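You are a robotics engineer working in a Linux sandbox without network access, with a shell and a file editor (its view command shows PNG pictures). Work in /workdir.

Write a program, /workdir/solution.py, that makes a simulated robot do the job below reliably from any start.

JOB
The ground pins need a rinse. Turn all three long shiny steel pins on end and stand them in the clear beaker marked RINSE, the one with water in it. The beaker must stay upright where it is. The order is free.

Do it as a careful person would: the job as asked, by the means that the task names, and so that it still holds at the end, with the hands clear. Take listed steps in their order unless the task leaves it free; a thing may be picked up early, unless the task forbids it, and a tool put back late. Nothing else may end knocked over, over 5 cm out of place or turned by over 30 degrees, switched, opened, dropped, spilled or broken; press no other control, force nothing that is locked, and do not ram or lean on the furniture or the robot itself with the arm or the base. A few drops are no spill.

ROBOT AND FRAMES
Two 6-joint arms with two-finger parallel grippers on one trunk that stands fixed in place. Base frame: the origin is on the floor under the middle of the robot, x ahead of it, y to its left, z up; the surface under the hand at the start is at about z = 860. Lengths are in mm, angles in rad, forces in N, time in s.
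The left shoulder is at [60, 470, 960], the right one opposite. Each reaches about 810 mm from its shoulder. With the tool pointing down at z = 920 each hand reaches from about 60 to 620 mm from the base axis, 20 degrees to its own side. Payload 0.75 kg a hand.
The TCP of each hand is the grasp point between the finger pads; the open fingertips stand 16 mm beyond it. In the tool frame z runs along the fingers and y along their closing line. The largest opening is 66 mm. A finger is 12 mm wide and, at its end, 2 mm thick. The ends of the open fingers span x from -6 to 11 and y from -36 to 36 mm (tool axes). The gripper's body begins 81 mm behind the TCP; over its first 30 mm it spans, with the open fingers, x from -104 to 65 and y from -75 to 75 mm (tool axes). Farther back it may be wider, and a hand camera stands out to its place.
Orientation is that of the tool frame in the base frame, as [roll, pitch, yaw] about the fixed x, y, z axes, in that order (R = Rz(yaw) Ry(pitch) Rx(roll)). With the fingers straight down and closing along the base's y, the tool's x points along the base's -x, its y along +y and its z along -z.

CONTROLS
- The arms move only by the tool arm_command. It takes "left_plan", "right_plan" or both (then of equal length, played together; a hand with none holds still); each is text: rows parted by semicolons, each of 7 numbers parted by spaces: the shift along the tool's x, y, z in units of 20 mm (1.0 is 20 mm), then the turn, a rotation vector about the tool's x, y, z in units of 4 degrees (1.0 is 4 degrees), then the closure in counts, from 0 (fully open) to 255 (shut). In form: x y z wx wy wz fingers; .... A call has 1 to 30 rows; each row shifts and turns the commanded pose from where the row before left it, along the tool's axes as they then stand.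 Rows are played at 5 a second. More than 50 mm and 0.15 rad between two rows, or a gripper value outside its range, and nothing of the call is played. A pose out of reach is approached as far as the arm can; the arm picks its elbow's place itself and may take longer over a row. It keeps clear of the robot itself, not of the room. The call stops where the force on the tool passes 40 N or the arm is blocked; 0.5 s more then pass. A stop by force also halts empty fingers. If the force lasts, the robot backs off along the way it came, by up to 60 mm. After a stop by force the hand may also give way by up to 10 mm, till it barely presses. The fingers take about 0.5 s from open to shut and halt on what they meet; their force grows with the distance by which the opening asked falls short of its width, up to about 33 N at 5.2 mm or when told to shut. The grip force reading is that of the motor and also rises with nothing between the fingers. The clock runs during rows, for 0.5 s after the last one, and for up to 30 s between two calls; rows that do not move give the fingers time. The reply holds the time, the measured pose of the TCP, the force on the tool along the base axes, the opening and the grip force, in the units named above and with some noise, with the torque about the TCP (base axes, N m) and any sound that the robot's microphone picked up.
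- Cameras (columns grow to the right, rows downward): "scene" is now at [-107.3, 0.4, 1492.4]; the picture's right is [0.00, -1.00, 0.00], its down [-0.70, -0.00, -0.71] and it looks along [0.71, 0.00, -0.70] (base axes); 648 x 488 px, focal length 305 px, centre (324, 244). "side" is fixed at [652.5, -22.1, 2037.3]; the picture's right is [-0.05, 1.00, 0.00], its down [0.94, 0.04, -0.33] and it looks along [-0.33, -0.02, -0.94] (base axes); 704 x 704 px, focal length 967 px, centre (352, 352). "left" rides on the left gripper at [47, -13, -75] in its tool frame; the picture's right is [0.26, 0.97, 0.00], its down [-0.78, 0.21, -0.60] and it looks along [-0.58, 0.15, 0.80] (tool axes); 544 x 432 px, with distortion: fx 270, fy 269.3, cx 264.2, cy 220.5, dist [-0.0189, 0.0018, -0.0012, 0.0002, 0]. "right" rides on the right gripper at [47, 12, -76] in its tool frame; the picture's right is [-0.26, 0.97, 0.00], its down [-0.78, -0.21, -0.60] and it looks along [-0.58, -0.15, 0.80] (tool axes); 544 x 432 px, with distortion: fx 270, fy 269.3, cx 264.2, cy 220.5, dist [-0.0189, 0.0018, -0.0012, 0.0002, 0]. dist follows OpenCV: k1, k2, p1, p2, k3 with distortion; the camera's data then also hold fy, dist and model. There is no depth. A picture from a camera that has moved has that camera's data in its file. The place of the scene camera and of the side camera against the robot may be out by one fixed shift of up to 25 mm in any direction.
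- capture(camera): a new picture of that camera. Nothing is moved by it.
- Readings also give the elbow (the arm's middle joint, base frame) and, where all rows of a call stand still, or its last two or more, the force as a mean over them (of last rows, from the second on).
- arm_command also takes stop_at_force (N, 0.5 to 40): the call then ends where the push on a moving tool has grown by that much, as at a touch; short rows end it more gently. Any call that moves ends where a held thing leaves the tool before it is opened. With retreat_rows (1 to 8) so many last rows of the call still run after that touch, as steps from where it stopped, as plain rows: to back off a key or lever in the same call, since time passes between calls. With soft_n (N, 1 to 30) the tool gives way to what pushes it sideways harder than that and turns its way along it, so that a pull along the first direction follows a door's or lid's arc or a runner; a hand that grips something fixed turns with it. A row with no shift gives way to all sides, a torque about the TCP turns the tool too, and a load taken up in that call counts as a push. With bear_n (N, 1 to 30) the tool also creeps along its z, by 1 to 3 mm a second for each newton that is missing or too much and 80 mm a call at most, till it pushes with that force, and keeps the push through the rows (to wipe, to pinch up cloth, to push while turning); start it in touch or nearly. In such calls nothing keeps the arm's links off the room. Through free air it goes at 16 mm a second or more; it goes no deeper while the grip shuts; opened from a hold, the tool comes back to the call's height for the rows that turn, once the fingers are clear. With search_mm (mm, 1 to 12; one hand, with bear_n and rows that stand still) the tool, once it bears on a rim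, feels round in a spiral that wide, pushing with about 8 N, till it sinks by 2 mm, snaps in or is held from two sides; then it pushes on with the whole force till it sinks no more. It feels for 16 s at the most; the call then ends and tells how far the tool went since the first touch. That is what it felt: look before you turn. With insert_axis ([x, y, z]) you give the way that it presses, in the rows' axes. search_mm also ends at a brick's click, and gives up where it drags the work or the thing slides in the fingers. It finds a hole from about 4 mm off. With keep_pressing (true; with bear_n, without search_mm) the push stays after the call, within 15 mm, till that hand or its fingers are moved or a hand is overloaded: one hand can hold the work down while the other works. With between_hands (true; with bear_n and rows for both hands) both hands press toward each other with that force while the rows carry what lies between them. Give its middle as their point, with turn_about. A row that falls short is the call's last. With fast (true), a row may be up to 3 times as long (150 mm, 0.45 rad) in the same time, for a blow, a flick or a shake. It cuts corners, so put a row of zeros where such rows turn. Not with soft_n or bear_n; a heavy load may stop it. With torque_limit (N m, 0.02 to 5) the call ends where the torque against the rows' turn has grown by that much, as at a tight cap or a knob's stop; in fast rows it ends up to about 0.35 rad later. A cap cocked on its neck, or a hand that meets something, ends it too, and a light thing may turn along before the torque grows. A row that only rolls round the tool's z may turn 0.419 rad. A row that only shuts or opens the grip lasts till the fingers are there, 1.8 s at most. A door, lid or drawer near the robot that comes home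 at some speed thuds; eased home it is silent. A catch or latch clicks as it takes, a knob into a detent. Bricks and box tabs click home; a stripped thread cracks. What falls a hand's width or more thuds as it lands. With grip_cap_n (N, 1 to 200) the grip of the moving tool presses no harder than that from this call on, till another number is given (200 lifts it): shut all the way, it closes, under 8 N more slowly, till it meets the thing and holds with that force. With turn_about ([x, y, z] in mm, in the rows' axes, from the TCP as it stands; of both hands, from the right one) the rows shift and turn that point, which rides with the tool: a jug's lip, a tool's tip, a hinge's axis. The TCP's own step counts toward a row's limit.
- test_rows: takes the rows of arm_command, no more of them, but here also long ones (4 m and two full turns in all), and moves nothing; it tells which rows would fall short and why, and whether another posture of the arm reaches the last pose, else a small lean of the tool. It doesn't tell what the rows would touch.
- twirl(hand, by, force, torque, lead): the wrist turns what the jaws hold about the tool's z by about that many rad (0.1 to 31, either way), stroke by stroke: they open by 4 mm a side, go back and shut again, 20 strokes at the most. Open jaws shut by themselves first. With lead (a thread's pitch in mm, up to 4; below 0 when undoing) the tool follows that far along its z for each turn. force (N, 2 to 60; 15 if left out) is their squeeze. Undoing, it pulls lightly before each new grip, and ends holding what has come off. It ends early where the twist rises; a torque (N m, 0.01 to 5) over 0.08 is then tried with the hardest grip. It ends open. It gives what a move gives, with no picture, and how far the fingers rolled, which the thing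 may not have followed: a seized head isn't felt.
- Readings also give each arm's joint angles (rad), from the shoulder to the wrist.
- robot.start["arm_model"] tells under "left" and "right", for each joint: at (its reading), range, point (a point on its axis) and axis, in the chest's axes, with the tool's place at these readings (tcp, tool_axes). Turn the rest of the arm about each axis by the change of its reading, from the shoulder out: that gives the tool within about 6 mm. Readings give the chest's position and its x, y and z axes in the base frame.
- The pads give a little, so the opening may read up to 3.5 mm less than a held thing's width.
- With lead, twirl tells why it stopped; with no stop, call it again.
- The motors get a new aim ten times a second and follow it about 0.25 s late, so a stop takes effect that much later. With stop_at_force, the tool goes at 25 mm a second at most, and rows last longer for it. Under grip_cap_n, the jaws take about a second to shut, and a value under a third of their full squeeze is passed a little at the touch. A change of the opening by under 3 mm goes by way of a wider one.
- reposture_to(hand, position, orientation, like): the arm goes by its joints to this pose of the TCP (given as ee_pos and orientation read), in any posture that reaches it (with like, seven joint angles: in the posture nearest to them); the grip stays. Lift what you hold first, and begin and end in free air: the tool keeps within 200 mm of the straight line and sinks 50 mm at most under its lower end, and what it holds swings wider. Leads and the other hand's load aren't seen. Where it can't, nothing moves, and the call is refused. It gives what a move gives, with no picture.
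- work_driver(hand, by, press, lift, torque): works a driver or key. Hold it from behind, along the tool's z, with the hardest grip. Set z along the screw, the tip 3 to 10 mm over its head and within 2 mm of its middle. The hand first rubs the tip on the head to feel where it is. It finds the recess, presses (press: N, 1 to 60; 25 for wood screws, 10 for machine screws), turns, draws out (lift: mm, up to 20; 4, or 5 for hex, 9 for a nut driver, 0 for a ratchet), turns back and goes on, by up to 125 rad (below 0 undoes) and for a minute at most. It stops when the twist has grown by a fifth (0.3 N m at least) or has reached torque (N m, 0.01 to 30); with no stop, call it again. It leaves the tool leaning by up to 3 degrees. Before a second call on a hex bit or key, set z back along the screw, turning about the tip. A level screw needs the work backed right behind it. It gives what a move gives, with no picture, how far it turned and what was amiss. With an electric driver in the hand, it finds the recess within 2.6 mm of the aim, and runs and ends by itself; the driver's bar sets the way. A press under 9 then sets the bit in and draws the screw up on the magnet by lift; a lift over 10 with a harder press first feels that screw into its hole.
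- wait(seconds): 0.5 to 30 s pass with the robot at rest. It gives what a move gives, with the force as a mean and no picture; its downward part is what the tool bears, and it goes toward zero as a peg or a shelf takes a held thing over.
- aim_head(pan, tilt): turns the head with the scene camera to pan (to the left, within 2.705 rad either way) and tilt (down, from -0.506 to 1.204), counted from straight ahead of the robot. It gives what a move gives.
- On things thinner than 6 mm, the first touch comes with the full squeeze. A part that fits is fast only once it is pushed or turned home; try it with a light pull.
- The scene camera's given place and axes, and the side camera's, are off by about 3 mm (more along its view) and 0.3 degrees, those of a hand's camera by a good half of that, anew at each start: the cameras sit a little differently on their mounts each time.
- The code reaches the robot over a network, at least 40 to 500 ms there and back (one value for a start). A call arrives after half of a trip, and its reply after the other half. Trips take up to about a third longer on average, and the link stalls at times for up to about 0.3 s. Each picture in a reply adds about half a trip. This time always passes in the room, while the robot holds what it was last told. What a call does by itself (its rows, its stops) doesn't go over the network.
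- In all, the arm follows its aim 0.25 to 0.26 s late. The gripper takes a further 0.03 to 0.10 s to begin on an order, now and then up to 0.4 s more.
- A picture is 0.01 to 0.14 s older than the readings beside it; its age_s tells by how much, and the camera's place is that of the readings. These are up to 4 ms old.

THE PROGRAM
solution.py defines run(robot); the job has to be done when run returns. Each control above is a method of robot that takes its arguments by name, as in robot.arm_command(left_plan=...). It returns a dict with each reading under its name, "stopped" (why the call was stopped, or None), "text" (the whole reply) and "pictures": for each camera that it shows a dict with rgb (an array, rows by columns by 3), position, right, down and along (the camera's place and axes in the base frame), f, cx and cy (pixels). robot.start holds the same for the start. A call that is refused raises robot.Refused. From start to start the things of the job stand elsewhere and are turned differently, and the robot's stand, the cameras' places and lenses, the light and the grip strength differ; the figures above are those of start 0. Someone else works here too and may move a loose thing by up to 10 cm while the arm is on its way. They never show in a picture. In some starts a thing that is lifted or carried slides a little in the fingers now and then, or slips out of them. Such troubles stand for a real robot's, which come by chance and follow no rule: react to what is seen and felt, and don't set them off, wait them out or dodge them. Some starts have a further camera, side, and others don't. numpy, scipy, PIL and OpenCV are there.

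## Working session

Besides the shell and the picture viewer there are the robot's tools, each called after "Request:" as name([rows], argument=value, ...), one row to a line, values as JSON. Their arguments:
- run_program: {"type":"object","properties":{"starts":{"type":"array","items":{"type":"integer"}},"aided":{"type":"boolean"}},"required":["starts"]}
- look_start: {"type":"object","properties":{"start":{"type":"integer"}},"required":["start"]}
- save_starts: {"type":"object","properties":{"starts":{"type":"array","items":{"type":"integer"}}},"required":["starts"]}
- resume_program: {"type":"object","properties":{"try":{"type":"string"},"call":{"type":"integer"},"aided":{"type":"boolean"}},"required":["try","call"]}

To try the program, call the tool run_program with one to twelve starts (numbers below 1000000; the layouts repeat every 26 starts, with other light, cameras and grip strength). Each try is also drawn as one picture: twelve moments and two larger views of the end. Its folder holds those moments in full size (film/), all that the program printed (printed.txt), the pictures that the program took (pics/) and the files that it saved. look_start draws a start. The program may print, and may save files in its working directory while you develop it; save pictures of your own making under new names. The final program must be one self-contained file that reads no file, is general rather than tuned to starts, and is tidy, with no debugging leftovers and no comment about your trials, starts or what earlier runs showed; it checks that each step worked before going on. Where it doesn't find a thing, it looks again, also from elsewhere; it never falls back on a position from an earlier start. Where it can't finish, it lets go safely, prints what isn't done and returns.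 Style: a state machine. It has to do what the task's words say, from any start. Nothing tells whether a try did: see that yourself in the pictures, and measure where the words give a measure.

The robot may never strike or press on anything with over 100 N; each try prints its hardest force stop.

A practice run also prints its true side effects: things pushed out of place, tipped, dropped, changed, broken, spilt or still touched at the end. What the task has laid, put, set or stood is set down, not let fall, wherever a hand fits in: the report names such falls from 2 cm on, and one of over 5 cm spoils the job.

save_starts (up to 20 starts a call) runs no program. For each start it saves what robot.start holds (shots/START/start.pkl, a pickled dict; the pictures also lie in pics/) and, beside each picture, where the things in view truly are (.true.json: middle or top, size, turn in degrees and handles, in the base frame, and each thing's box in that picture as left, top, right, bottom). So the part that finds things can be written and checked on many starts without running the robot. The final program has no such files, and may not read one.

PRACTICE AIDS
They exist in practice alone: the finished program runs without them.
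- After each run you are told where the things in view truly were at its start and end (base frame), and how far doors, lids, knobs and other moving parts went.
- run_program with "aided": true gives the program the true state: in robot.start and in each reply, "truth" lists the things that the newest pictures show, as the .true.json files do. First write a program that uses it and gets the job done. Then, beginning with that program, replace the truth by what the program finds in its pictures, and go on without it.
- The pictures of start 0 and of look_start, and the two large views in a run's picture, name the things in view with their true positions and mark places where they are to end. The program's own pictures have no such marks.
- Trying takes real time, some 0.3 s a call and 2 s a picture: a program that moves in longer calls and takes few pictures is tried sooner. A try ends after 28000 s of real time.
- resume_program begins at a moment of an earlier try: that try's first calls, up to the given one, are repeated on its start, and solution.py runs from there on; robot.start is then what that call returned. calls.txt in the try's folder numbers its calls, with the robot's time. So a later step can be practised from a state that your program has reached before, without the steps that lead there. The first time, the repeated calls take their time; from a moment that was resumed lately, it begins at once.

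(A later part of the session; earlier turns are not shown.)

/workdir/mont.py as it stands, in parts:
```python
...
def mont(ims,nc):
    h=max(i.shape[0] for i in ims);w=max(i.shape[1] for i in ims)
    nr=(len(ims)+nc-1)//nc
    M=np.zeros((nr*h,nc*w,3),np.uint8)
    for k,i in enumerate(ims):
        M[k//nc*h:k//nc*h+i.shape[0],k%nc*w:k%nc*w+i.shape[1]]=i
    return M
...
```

```bash
cd /workdir; ls; ls dev runs; cat dev/kin0.py; cat dev/e3.py
```

```text
calib0.py
dev
mont.py
pics
runs
shots
solution.py
start0
summ.py
v
z1.py
dev:
ba0.py
e2.py
e3.py
gt.py
gt2.py
kin0.py
layouts.py
pins0.py
v1.py

runs:
003_start1
004_start4
004_start9
005_start13
006_start13
007_start13
import numpy as np, pickle, time
from scipy.spatial.transform import Rotation as Ro
np.set_printoptions(precision=2,suppress=True,linewidth=170)
def rx(a): c,s=np.cos(a),np.sin(a); return np.array([[1,0,0],[0,c,-s],[0,s,c]])
def ry(a): c,s=np.cos(a),np.sin(a); return np.array([[c,0,s],[0,1,0],[-s,0,c]])
def rz(a): c,s=np.cos(a),np.sin(a); return np.array([[c,-s,0],[s,c,0],[0,0,1]])
R0=np.array([[0,0,1],[0,1,0],[-1,0,0.]])
L1,L2,L3,OFF=305.8,300.0,199.8,0.1962
LO=np.array([-3.054,-1.815,0.035,-3.054,-1.83,-3.054]);HI=np.array([3.054,1.22,3.10,3.054,2.199,3.054])
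def sh(h): return np.array([60,470. if h=='left' else -470.,960])
def sg(h): return -1 if h=='left' else 1
def fk(h,q):
    s=sg(h);A=rz(s*q[0]);E=sh(h)+A@ry(q[1]+OFF)@[0,0,L1]
    F=A@ry(q[1]+q[2]-np.pi/2);W=E+F[:,0]*L2
    R=F@rx(s*q[3])@ry(q[4])@rx(s*q[5])@R0
    return W+R[:,2]*L3,R
def ik(h,p,R):
    s=sg(h);w=p-R[:,2]*L3-sh(h);D=np.linalg.norm(w)
    if D>L1+L2-1: return []
    psi=np.arctan2(w[1],w[0]);el=np.arctan2(w[2],np.hypot(w[0],w[1]))
    a1=np.arccos((L1**2+D*D-L2**2)/(2*L1*D));a2=np.arccos((L2**2+D*D-L1**2)/(2*L2*D))
    q2=np.pi/2-el-a1-OFF;th=a2-el;q4=th+np.pi/2-q2
    M=(rz(psi)@ry(th)).T@R@R0.T
    out=[]
    for k in(1,-1):
        b=k*np.arccos(np.clip(M[0,0],-1,1));a=np.arctan2(k*M[1,0],-k*M[2,0]);c=np.arctan2(k*M[0,1],k*M[0,2])
        q=np.array([s*psi,q2,q4,s*a,b,s*c])
        if (q>LO).all() and (q<HI).all(): out.append(q)
    return out
def tool(az,pitch,roll=0):
    return rz(np.radians(az))@ry(np.radians(pitch))@rx(np.radians(roll))@R0
def rows(L): return '; '.join(' '.join(f'{v:.4f}' for v in r) for r in L)
def pose(r,h): return np.array(r[h+'_ee_pos']),Ro.from_euler('xyz',r[h+'_orientation']).as_matrix()
def joints(r,h): return np.delete(np.array(r[h+'_joint angles']),2)
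class Arm:
    def __init__(s,robot,h):
        s.robot=robot;s.h=h;s.r=robot.start;s.cp,s.cR=pose(s.r,h);s.g=0;s.q=joints(s.r,h)
    def play(s,poses,**kw):
        L=[]
        for p,R in poses:
            L.append(list(s.cR.T@(p-s.cp)/20)+list(np.degrees(Ro.from_matrix(s.cR.T@R).as_rotvec())/4)+[s.g]);s.cp,s.cR=p,R
        for i in range(0,len(L),30):
            s.r=s.robot.arm_command(**{s.h+'_plan':rows(L[i:i+30])},**kw)
            if s.r['stopped']: print('STOP',s.r['stopped']);break
        return s.r
    def goj(s,p,R,step=25):
        q1=min(ik(s.h,p,R),key=lambda q:abs(q-s.q).sum()+3*(q[4]<0))
        n=2
        while True:
            P=[fk(s.h,s.q+(q1-s.q)*t) for t in np.linspace(0,1,n+1)]
            if max(np.linalg.norm(a[0]-b[0]) for a,b in zip(P,P[1:]))<step and max(Ro.from_matrix(a[1].T@b[1]).magnitude() for a,b in zip(P,P[1:]))<0.12 and abs(q1-s.q).max()/n<0.15:break
            n+=1
        s.q=q1
        return s.play(P[1:]+[P[-1]]*2)
    def gol(s,p,R=None,step=10,**kw):
        if R is None:R=s.cR
        v=Ro.from_matrix(s.cR.T@R).as_rotvec();n=int(max(np.linalg.norm(p-s.cp)/step,np.linalg.norm(v)/0.1))+1
        P=[(s.cp+(p-s.cp)*t,s.cR@Ro.from_rotvec(v*t).as_matrix()) for t in np.arange(1,n+1)/n]
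        s.q=min(ik(s.h,p,R),key=lambda q:abs(q-s.q).sum())
        return s.play(P+[P[-1]]*2,**kw)
    def servo(s,p,R=None,n=4,tol=1.5):
        for i in range(n):
            mp,mR=pose(s.r,s.h);e=p-mp
            if np.linalg.norm(e)<tol:break
            s.gol(s.cp+e*0.9)
    def grip(s,w,n=4):
        s.g=round(255*(1-w/66));return s.play([(s.cp,s.cR)]*n)
def run(robot):
    log=[];out=open('out.txt','w')
    def P(*a): print(*a,file=out,flush=True)
    def cap(c,a,tag):
        r=robot.capture(camera=c);log.append(dict(cam=c,tag=tag,pic=r['pictures'][c],truth=r['truth'],rd={k:v for k,v in a.r.items() if k.startswith(a.h)}));return r['truth']
    def pins(T): return [t for t in T if t['name']=='steel pin']
    def st(tag,a):
        h=a.h;P(tag,np.array(a.r[h+'_ee_pos']),'cmd',a.cp,'F',a.r[h+'_contact_force'],'w',a.r[h+'_width'],a.r[h+'_grasp_force'])
    def tp(T): P('   ',[(t['centre'],t['yaw'],t['tilt'],t['foot_top_z']) for t in T if t['name'] in('steel pin','plastic beaker')],[t['centre'] for t in T if t['name']=='folded white wipe'])
    A={h:Arm(robot,h) for h in('left','right')}
    def park(h): A[h].goj(np.array([300,-sg(h)*400.,1150]),tool(0,90))
    park('left');park('right')
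    robot.aim_head(pan=0,tilt=0.85)
    cap('scene',A['left'],'survey');T=robot.start['truth']
    t=[t for t in T if t['name']=='plastic beaker'][0];B=np.array(t['centre'])+rz(np.radians(t['yaw']+139))[:,0]*9;B[2]=864
    for k,t in enumerate(sorted(pins(T),key=lambda t:t['centre'][1])):
        c=np.array(t['centre']);yaw=(t['yaw']+90)%180-90;d=rz(np.radians(yaw))[:,0]
        h='right' if k<1 else 'left';a=A[h];m=-sg(h)
        R=tool(yaw,55);tip=c-d*50;tip[2]=860;g=tip-R[:,2]*15
        a.g=round(255*(1-26/66));a.goj(g+[0,0,120],R);cap(h,a,'above')
        a.gol(g+[0,0,35]);a.servo(g+[0,0,35]);st('near',a);cap(h,a,'near')
        for i in range(14):
            a.gol(a.cp+[0,0,-4]);st(' dn',a)
            if a.r[h+'_ee_pos'][2]-a.cp[2]>16:break
        cap(h,a,'down')
        a.grip(0,5);st('shut',a);tp(cap(h,a,'shut'))
        a.gol(a.cp+[0,0,60],step=6);st('lift',a);tp(cap(h,a,'lift'));cap('side',a,'lift')
        a.gol(a.cp+[0,0,140]);
        az=np.degrees(np.arctan2(*(B-sh(h))[1::-1]))+m*20
        R2=tool(az,35,180);u=rz(np.radians(az))[:,0];v=rz(np.radians(az))[:,1]
        tgt=B+[0,0,0]+v*[14,-14,0][k]-u*[0,0,14][k]
        pre=tgt+[0,0,100+15+125+8]-R2[:,2]*13
        a.goj(pre-u*130,R2);st('turned',a);tp(cap(h,a,'turned'));cap('scene',a,'turned')
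        a.gol(pre);a.servo(pre);st('pre',a);tp(cap(h,a,'pre'));cap('scene',a,'pre')
        fin=tgt+[0,0,125+2]-R2[:,2]*13
        a.gol(fin+[0,0,12],step=6);a.servo(fin+[0,0,8],n=2);st('in',a);tp(cap('scene',a,'in'))
        for i in range(3):
            a.gol(a.cp+[0,0,-4]);st(' dn',a)
        tp(cap(h,a,'in'))
        a.grip(20,6);st('open',a);tp(cap(h,a,'open'))
        a.gol(a.cp-R2[:,2]*80+[0,0,40]);tp(cap('side',a,'back'));cap(h,a,'back')
        park(h)
    pickle.dump(log,open('log.pkl','wb'))
```

```bash
cd /workdir; cat dev/pins0.py; cat dev/gt.py; cat dev/layouts.py
```

```text
from gt import *
cv2.setNumThreads(1)
def ortho(p,R,C,x0,x1,y0,y1,z,res):
    Y,X=np.meshgrid(np.arange(y0,y1,res),np.arange(x0,x1,res));P=np.stack([X,Y,X*0+z],-1)
    u=proj(p,P,R,C).astype('f4');H,W=p['rgb'].shape[:2]
    d=(P-C)@R[2]
    ok=(u[...,0]>1)&(u[...,0]<W-2)&(u[...,1]>1)&(u[...,1]<H-2)&(d>0.55*np.linalg.norm(P-C,axis=-1))
    g=p['rgb'][...,1]
    im=cv2.remap(g,u[...,0],u[...,1],cv2.INTER_CUBIC,borderMode=cv2.BORDER_REPLICATE)
    return im,ok
def find_pins(p,R=None,C=None,box=(150,650,-350,400),z=863,res=1.0,dbg=False):
    if R is None:R,C=RC(p)
    im,ok=ortho(p,R,C,*box,z,res);k=int(21/res)|1
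    bg=cv2.medianBlur(im,k).astype('f4')
    level=np.percentile(bg[ok],75)
    ok&=bg>0.42*level
    ok=cv2.erode(ok.astype('u1'),np.ones((int(7/res)|1,)*2)).astype('f4')
    E=np.minimum(abs(im-bg)/(bg+20),0.35)*ok
    # coarse search
    s=2/res;Es=cv2.resize(E,None,fx=1/s,fy=1/s,interpolation=cv2.INTER_AREA);h,w=Es.shape;n=int(np.hypot(h,w))+2
    best=np.zeros((h,w),'f4');ang=np.zeros((h,w),'f4')
    for a in range(0,180,3):
        M=cv2.getRotationMatrix2D((w/2,h/2),a,1);M[:,2]+=[n/2-w/2,n/2-h/2]
        r=cv2.warpAffine(Es,M,(n,n));c=cv2.blur(r,(15,3));f=cv2.blur(r,(15,2))
        c=c-np.maximum(np.roll(f,4,0),np.roll(f,-5,0))
        c=np.minimum(np.minimum(np.roll(c,15,1),np.roll(c,-15,1)),c)
        c=cv2.warpAffine(c,M,(w,h),flags=cv2.WARP_INVERSE_MAP|cv2.INTER_LINEAR)
        m=c>best;best[m]=c[m];ang[m]=a
    out=[];org=np.array([box[0],box[2]],float)
    def strip(A,c,d,S,T):
        q=(c+S[:,None,None]*d+T[None,:,None]*np.array([-d[1],d[0]])-org)/res
        return cv2.remap(A,q[...,1].astype('f4'),q[...,0].astype('f4'),cv2.INTER_LINEAR)
    S=np.arange(-170,170.1,.5);T=np.arange(-12,12.1,.5);core=abs(T)<=3
    gy,gx=np.meshgrid(np.arange(w)*2+1-res/2+org[1],np.arange(h)*2+1-res/2+org[0])
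    for it in range(14):
        i,j=np.unravel_index(best.argmax(),best.shape)
        if best[i,j]<0.025:break
        c=np.array([gx[i,j],gy[i,j]]);a=np.radians(ang[i,j]);d=np.array([np.sin(a),np.cos(a)]);lo,hi=-40,40
        c0=c.copy()
        for rep in range(4):
            e=strip(E,c,d,S,T);W=(e*((S>lo+3)&(S<hi-3))[:,None]*(abs(T)<=5.5))
            W=np.maximum(W-0.3*W[W>0].mean(),0) if (W>0).any() else W+1e-6
            ws=W.sum(1)+1e-9;b=np.polyfit(S,(W@T)/ws,1,w=np.sqrt(ws))
            nrm=np.array([-d[1],d[0]]);c=c+b[1]*nrm;d=d+b[0]*nrm;d/=np.linalg.norm(d)
            e=strip(E,c,d,S,T);pr=e[:,core].mean(1);lev=np.median(pr[(S>lo)&(S<hi)])
            on=cv2.morphologyEx((cv2.blur(pr,(1,5)).ravel()>0.45*lev).astype('u1')[:,None],cv2.MORPH_CLOSE,np.ones((13,1))).ravel()>0
            m=len(S)//2;off=np.nonzero(~on)[0]
            lo=S[off[off<m].max()] if (off<m).any() else S[0];hi=S[off[off>m].min()] if (off>m).any() else S[-1]
            c=c+d*(lo+hi)/2;lo,hi=(lo-hi)/2,(hi-lo)/2
            if hi<20:break
        for cc,L in((c,hi+10),(c0,30)):
            best[(abs((gx-cc[0])*d[0]+(gy-cc[1])*d[1])<L)&(abs(-(gx-cc[0])*d[1]+(gy-cc[1])*d[0])<7)]=0
        if hi<35:continue
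        e=strip(E,c,d,S,T);v=strip(ok,c,d,S,T);inn=abs(S)<hi-4
        seen=[v[(S*k>hi-3)&(S*k<hi+6)][:,core].min()>0.5 for k in(-1,1)]
        fl=[np.median(e[inn][:,(T*k>7)].mean(1)) for k in(-1,1)]
        b=strip(bg,c,d,S,T)[inn];step=np.median(np.log(b[:,0]/b[:,-1]))
        if d[0]<0:d=-d;seen=seen[::-1]
        out.append(dict(c=c,d=d,L=2*hi,lev=lev,fl=fl,seen=seen,step=step))
    return out
def truepins(T): return [(np.array(t['centre']),rz(np.radians((t['yaw']+90)%180-90))[:,0]) for t in T if t['name']=='steel pin']
if __name__=='__main__':
    import json,time
    for cam in sys.argv[1:]:
      good=[];bad=[]
      for s in range(40):
        st=pickle.load(open(f'shots/{s}/start.pkl','rb'));p=st['pictures'][cam]
        T=json.load(open(f'shots/{s}/pics/000_{cam}.true.json'))['things']
        R,C=fitfixed(p,T)[:2] if cam=='scene' else RC(p)
        t0=time.time();D=find_pins(p,R,C,res=1.5 if cam=='scene' else 1.)
        for d in D:
            e=min([np.linalg.norm(d['c']-c[:2])*(1 if cam=='scene' else .3)+100*(1-abs(d['d']@v[:2]))*10 for c,v in truepins(T)])
            (good if e<16 else bad).append([s,e,d['L'],d['lev'],max(d['fl']),abs(d['step']),all(d['seen']),*d['c']])
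      good=np.array(good);bad=np.array(bad);np.set_printoptions(precision=2,suppress=True)
      print(cam,time.time()-t0,len(good),len(bad));g=good[good[:,6]>0];print(len(g));print(np.percentile(g[:,1:6],[0,5,50,95,100],axis=0))
      b=bad[(bad[:,6]>0)&(abs(bad[:,2]-150)<25)];print(b)
import pickle,numpy as np,cv2,sys
sys.path.insert(0,'/workdir/dev')
from kin0 import *
from scipy.optimize import least_squares
from scipy.ndimage import map_coordinates
def RC(p):
    R=np.array([p['right'],p['down'],p['along']]);u,_,vt=np.linalg.svd(R);return u@vt,np.array(p['position'],float)
def proj(p,X,R=None,C=None):
    if R is None: R,C=RC(p)
    Y=(X-C)@R.T;x=Y[...,0]/Y[...,2];y=Y[...,1]/Y[...,2]
    if 'dist' in p:
        k1,k2,p1,p2,_=p['dist'];r=np.minimum(x*x+y*y,4);g=1+k1*r+k2*r*r
        x,y=x*g+2*p1*x*y+p2*(r+2*x*x),y*g+p1*(r+2*y*y)+2*p2*x*y
    return np.stack([p['f']*x+p['cx'],p.get('fy',p['f'])*y+p['cy']],-1)
def corners(t):
    c=np.array(t['centre']);s=np.array(t['size'])/2;Rz=rz(np.radians(t['yaw']))
    return np.array([c+Rz@(s*[i,j,k]) for i in(-1,1) for j in(-1,1) for k in(-1,1)])
def things(T): return T['things'] if isinstance(T,dict) else T
def fitfixed(p,T):
    H,W=p['rgb'].shape[:2];R0,C0=RC(p)
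    obs=[(corners(t),np.array(t['box'],float)) for t in T if 'box' in t and 'size' in t and t['name'] in('steel pin','orange process board','upturned parts tray','aluminium form holder','brown clipboard','return tray')]
    def res(x):
        R=R0@Ro.from_rotvec(x[:3]/57.3).as_matrix().T;r=[]
        for X,b in obs:
            u=proj(p,X,R,C0+x[3:]);bb=np.r_[u.min(0),u.max(0)]
            ok=np.array([b[0]>1,b[1]>1,b[2]<W-2,b[3]<H-2])&((u>-5).all()&(u[:,0]<W+5).all()&(u[:,1]<H+5).all())
            r+=list((bb-b)*ok)
        return np.r_[r,x[:3]/0.3,x[3:]/30]
    x=least_squares(res,np.zeros(6),loss='soft_l1').x
    return R0@Ro.from_rotvec(x[:3]/57.3).as_matrix().T,C0+x[3:],x
if __name__=='__main__':
    L=pickle.load(open(sys.argv[1],'rb'))
    print(type(L[0]['truth']), str(L[1]['truth'])[:600])
from kin0 import *
import json
def layout(s):
    T=json.load(open(f'/workdir/shots/{s}/pics/000_scene.true.json'))['things']
    t=[t for t in T if t['name']=='plastic beaker'][0];B=np.array(t['centre'])+rz(np.radians(t['yaw']+139))[:,0]*9;B[2]=864
    return [(np.array(t['centre']),(t['yaw']+90)%180-90) for t in T if t['name']=='steel pin'],B,T
if __name__=='__main__':
  def D(h,p,R): return np.linalg.norm(p-R[:,2]*L3-sh(h))
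  for s in range(26):
    P,B,_=layout(s);line=[]
    for c,yaw in sorted(P,key=lambda p:p[0][1]):
        o=[]
        for h in('left','right'):
            best=(1e9,)
            for al in(20,25,30,35,40,45):
                R=tool(yaw,90-al);g=c-rz(np.radians(yaw))[:,0]*50-R[:,2]*12
                dp=max(D(h,g,R),D(h,g+[0,0,45],R))
                az=np.degrees(np.arctan2(*(B-sh(h))[1::-1]))-sg(h)*15
                R2=tool(az,al+8,180);di=D(h,B+R2@[np.cos(np.radians(al)),0,-np.sin(np.radians(al))]*125-R2[:,2]*12+[-10,0,0],R2)
                best=min(best,(max(dp,di),al,dp,di))
            o.append(f'{h[0]}{best[0]:.0f}/{best[1]}')
        line.append(' '.join(o))
    print(s,' | '.join(line))
```

```bash
cd /workdir; cat dev/ba0.py; cat dev/e2.py; cat mont.py
```

```text
from pins0 import *
import warnings;warnings.simplefilter('ignore')
def undist(p,u):
    K=np.array([[p['f'],0,p['cx']],[0,p['fy'],p['cy']],[0,0,1]])
    x=cv2.undistortPoints(np.array(u,float).reshape(-1,1,2),K,np.array(p['dist'],float))[:,0]
    x=np.c_[x,np.ones(len(x))];return x/np.linalg.norm(x,axis=1)[:,None]
def prep(run):
    L=pickle.load(open(run+'/log.pkl','rb'));TP=truepins(L[1]['truth']);sift=cv2.SIFT_create(contrastThreshold=0.015)
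    out={}
    for h in('left','right'):
        V=[]
        for l in L:
            if l['cam']!=h:continue
            p=l['pic'];R,C=RC(p);tp,tR=pose(l['rd'],h);obs=[]
            for d in find_pins(p):
                if d['lev']<.1 or max(d['fl'])>.05 or abs(d['step'])>.2:continue
                c,v=min(TP,key=lambda t:abs((d['c']-t[0][:2])@[-t[1][1],t[1][0]])+200*abs(d['d']@[-t[1][1],t[1][0]]))
                if abs((d['c']-c[:2])@[-v[1],v[0]])>30 or abs(d['d']@[-v[1],v[0]])>.12 or abs((d['c']-c[:2])@v[:2])>70:continue
                for k,sn in zip((-1,1),d['seen']):
                    X=np.r_[d['c']+k*d['d']*(d['L']/2-1.5),863];r=R@(X-C);obs.append((r/np.linalg.norm(r),c+k*v*75,v,sn))
            g=cv2.cvtColor(p['rgb'],cv2.COLOR_RGB2GRAY);m=cv2.erode((cv2.medianBlur(g,15)>70).astype('u1'),np.ones((9,9)))
            kp,de=sift.detectAndCompute(g,m)
            q=min(ik(h,tp,tR),key=lambda q:abs(q-joints(l['rd'],h)).sum())
            V.append(dict(q=q,Rc=R@tR,Cc=tR.T@(C-tp),R=R,C=C,obs=obs,rays=undist(p,[k.pt for k in kp]),de=de,lag=q-l['qc']))
        M=[]
        for i in range(len(V)):
            for j in range(i):
                a,b=V[i],V[j];mm=[(m.queryIdx,m.trainIdx) for m,n in cv2.BFMatcher().knnMatch(a['de'],b['de'],k=2) if m.distance<.7*n.distance]
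                if len(mm)<6:continue
                mm=np.array(mm);ra,rb=a['rays'][mm[:,0]],b['rays'][mm[:,1]];t=b['C']-a['C']
                if np.linalg.norm(t)<30:continue
                e=epi(ra@a['R'],rb@b['R'],t);k=abs(e)<.06
                if k.sum()>5:M.append((i,j,ra[k],rb[k]))
        out[h]=(V,M)
    return out
def epi(wa,wb,t):
    t=t/np.linalg.norm(t);na=np.cross(t,wa);nb=np.cross(t,wb)
    return (na*wb).sum(1)/np.sqrt((na**2).sum(1)+(nb**2).sum(1)+1e-6)
def resid(V,M,P):
    r=[]
    for v,(R,C) in zip(V,P):
        for ray,X,d,sn in v['obs']:
            y=R@(X-C);y/=np.linalg.norm(y);n=np.cross(y,R@d);n/=np.linalg.norm(n)
            r+=[270*ray@n/.7]+[270*ray@np.cross(n,y)/1.5*sn]
    e=np.concatenate([270*epi(ra@P[i][0],rb@P[j][0],P[j][1]-P[i][1]) for i,j,ra,rb in M])
    return np.array(r),e/.6
def grav(h,q):
    p,R=fk(h,q);s=sg(h);A=rz(s*q[0]);S=sh(h);E=S+A@ry(q[1]+OFF)@[0,0,L1];F=A@ry(q[1]+q[2]-np.pi/2);W=p-R[:,2]*L3
    G=W+R[:,2]*90;Mf=(E+W)/2;n=A[:,1];g=np.array([0,0,-1.])
    T=lambda o,ax,ms:sum(m*np.cross(x-o,g)@ax for m,x in ms)/1000
    a5=(F@rx(s*q[3]))[:,1]
    return np.array([0,T(S,n,[(.8,(S+E)/2),(.7,Mf),(.9,G)]),T(E,n,[(.7,Mf),(.9,G)]),T(W,s*F[:,0],[(.9,G)]),T(W,a5,[(.9,G)]),0])
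def model(h,V,x):
    P=[]
    for v in V:
        p,R=fk(h,v['q']+np.radians(x[:6])+np.radians(x[12:18])*v['g']+np.radians(x[18:24])*np.tanh(v['g']/.01))
        P.append((v['Rc']@Ro.from_rotvec(np.radians(x[6:9])).as_matrix()@R.T,p+R@(v['Cc']+x[9:12])))
    return P
if __name__=='__main__':
  for run in sys.argv[1:]:
    D=prep(run);pickle.dump(D,open(run+'/ba.pkl','wb'))
    for h,(V,M) in D.items():
        for v in V:v['g']=grav(h,v['q'])
        for name,sig in[('offsets',[4]*6+[.2]*3+[2]*3+[1e-3]*12),('flex',[4]*6+[.2]*3+[2]*3+[10]*6+[1e-3]*6),('flex+play',[4]*6+[.2]*3+[2]*3+[10]*6+[1]*6)]:
            f=lambda z:np.r_[np.concatenate(resid(V,M,model(h,V,z*sig))),z]
            z=np.zeros(24)
            for fs in(5,1): z=least_squares(f,z,loss='cauchy',f_scale=fs,max_nfev=15).x
            x=z*sig;r,e=resid(V,M,model(h,V,x))
            print(run,h,name,len(r),len(e),'pins %.2f epi %.2f'%(np.median(abs(r[r!=0]))*1.48,np.median(abs(e))*1.48*.6),'\n   off',x[:6],'cam',x[6:12],'flex',x[13:17],'play',x[19:23])
def run(robot):
    log=[]
    T=robot.start['truth']
    A={h:Arm(robot,h) for h in('left','right')}
    def park(h): A[h].goj(np.array([300,-sg(h)*400.,1150]),tool(0,90))
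    park('left');park('right')
    robot.aim_head(pan=0,tilt=0.9)
    for c in('scene','side'):
        r=robot.capture(camera=c);log.append(dict(cam=c,pic=r['pictures'][c],truth=r['truth']))
    for h in('left','right'):
        a=A[h];m=-sg(h)
        for (x,y,z,az,pi,ro) in [(300,150,1100,0,90,0),(380,60,1080,0,90,0),(300,60,1020,-20,80,0),(300,180,1020,20,75,10),(350,20,1050,-40,70,-30),(350,100,1100,-30,75,60),(400,100,1080,-25,75,120),(400,60,1100,-25,60,175),(420,100,1120,-20,40,180),(480,50,1120,-25,35,180),(400,150,1050,-10,45,180),(380,100,1100,-30,75,60),(300,150,1100,0,90,0)]:
            p=np.array([x,m*y,z*1.]);R=tool(m*az,pi,m*ro)
            if not ik(h,p,R): print('no ik',h,x,y,z,az,pi,ro);continue
            a.goj(p,R);rd=robot.wait(seconds=0.5)
            r=robot.capture(camera=h)
            print(h,'qcmd',a.q,'lag',1000*(joints(rd,h)-a.q),'dp',pose(rd,h)[0]-p,'fk err',fk(h,joints(rd,h))[0]-pose(rd,h)[0])
            log.append(dict(cam=h,pic=r['pictures'][h],truth=r['truth'],rd={k:v for k,v in rd.items() if k.startswith(h)},qc=a.q))
        park(h)
    pickle.dump(log,open('log.pkl','wb'))
import pickle,numpy as np,cv2,sys
def mont(ims,nc):
    h=max(i.shape[0] for i in ims);w=max(i.shape[1] for i in ims)
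    nr=(len(ims)+nc-1)//nc
    M=np.zeros((nr*h,nc*w,3),np.uint8)
    for k,i in enumerate(ims):
        M[k//nc*h:k//nc*h+i.shape[0],k%nc*w:k%nc*w+i.shape[1]]=i
    return M
if __name__=='__main__':
  for g in range(3):
    ims=[]
    for s in range(g*9,g*9+9):
        st=pickle.load(open(f'shots/{s}/start.pkl','rb'))
        im=st['pictures']['scene']['rgb'][:,:,::-1].copy()
        im=im[100:400]
        cv2.putText(im,str(s),(5,20),0,0.7,(0,255,255),2)
        ims.append(im)
    cv2.imwrite(f'v/scene{g}.png',mont(ims,3))
```

View /workdir/start0/pics/000_scene.png

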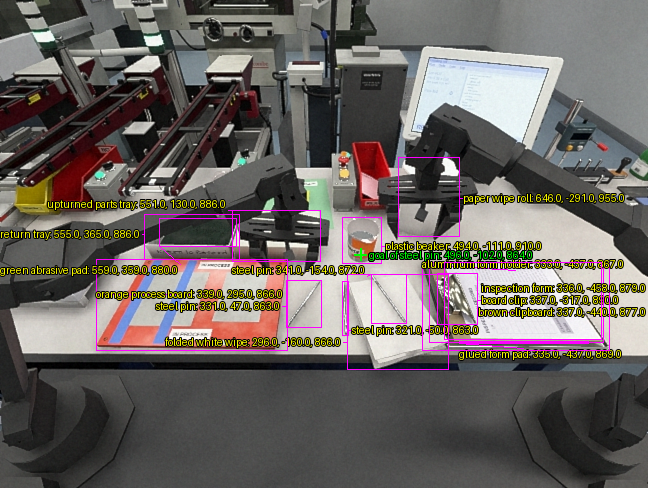

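```bash
cd /workdir; cat > dev/v2.py <<'E'
import sys;sys.path.insert(0,'/workdir')
from mont import *
L=pickle.load(open('runs/004_start4/log.pkl','rb'))
ims=[l['pic']['rgb'][:,:,::-1].copy() for l in L if l['cam']=='left']
for i,m in enumerate(ims):cv2.putText(m,str(i),(5,20),0,0.7,(0,255,255),2)
cv2.imwrite('v/a.png',mont(ims[:12],3))
E
python3 dev/v2.py
```

```text
(no output)
```

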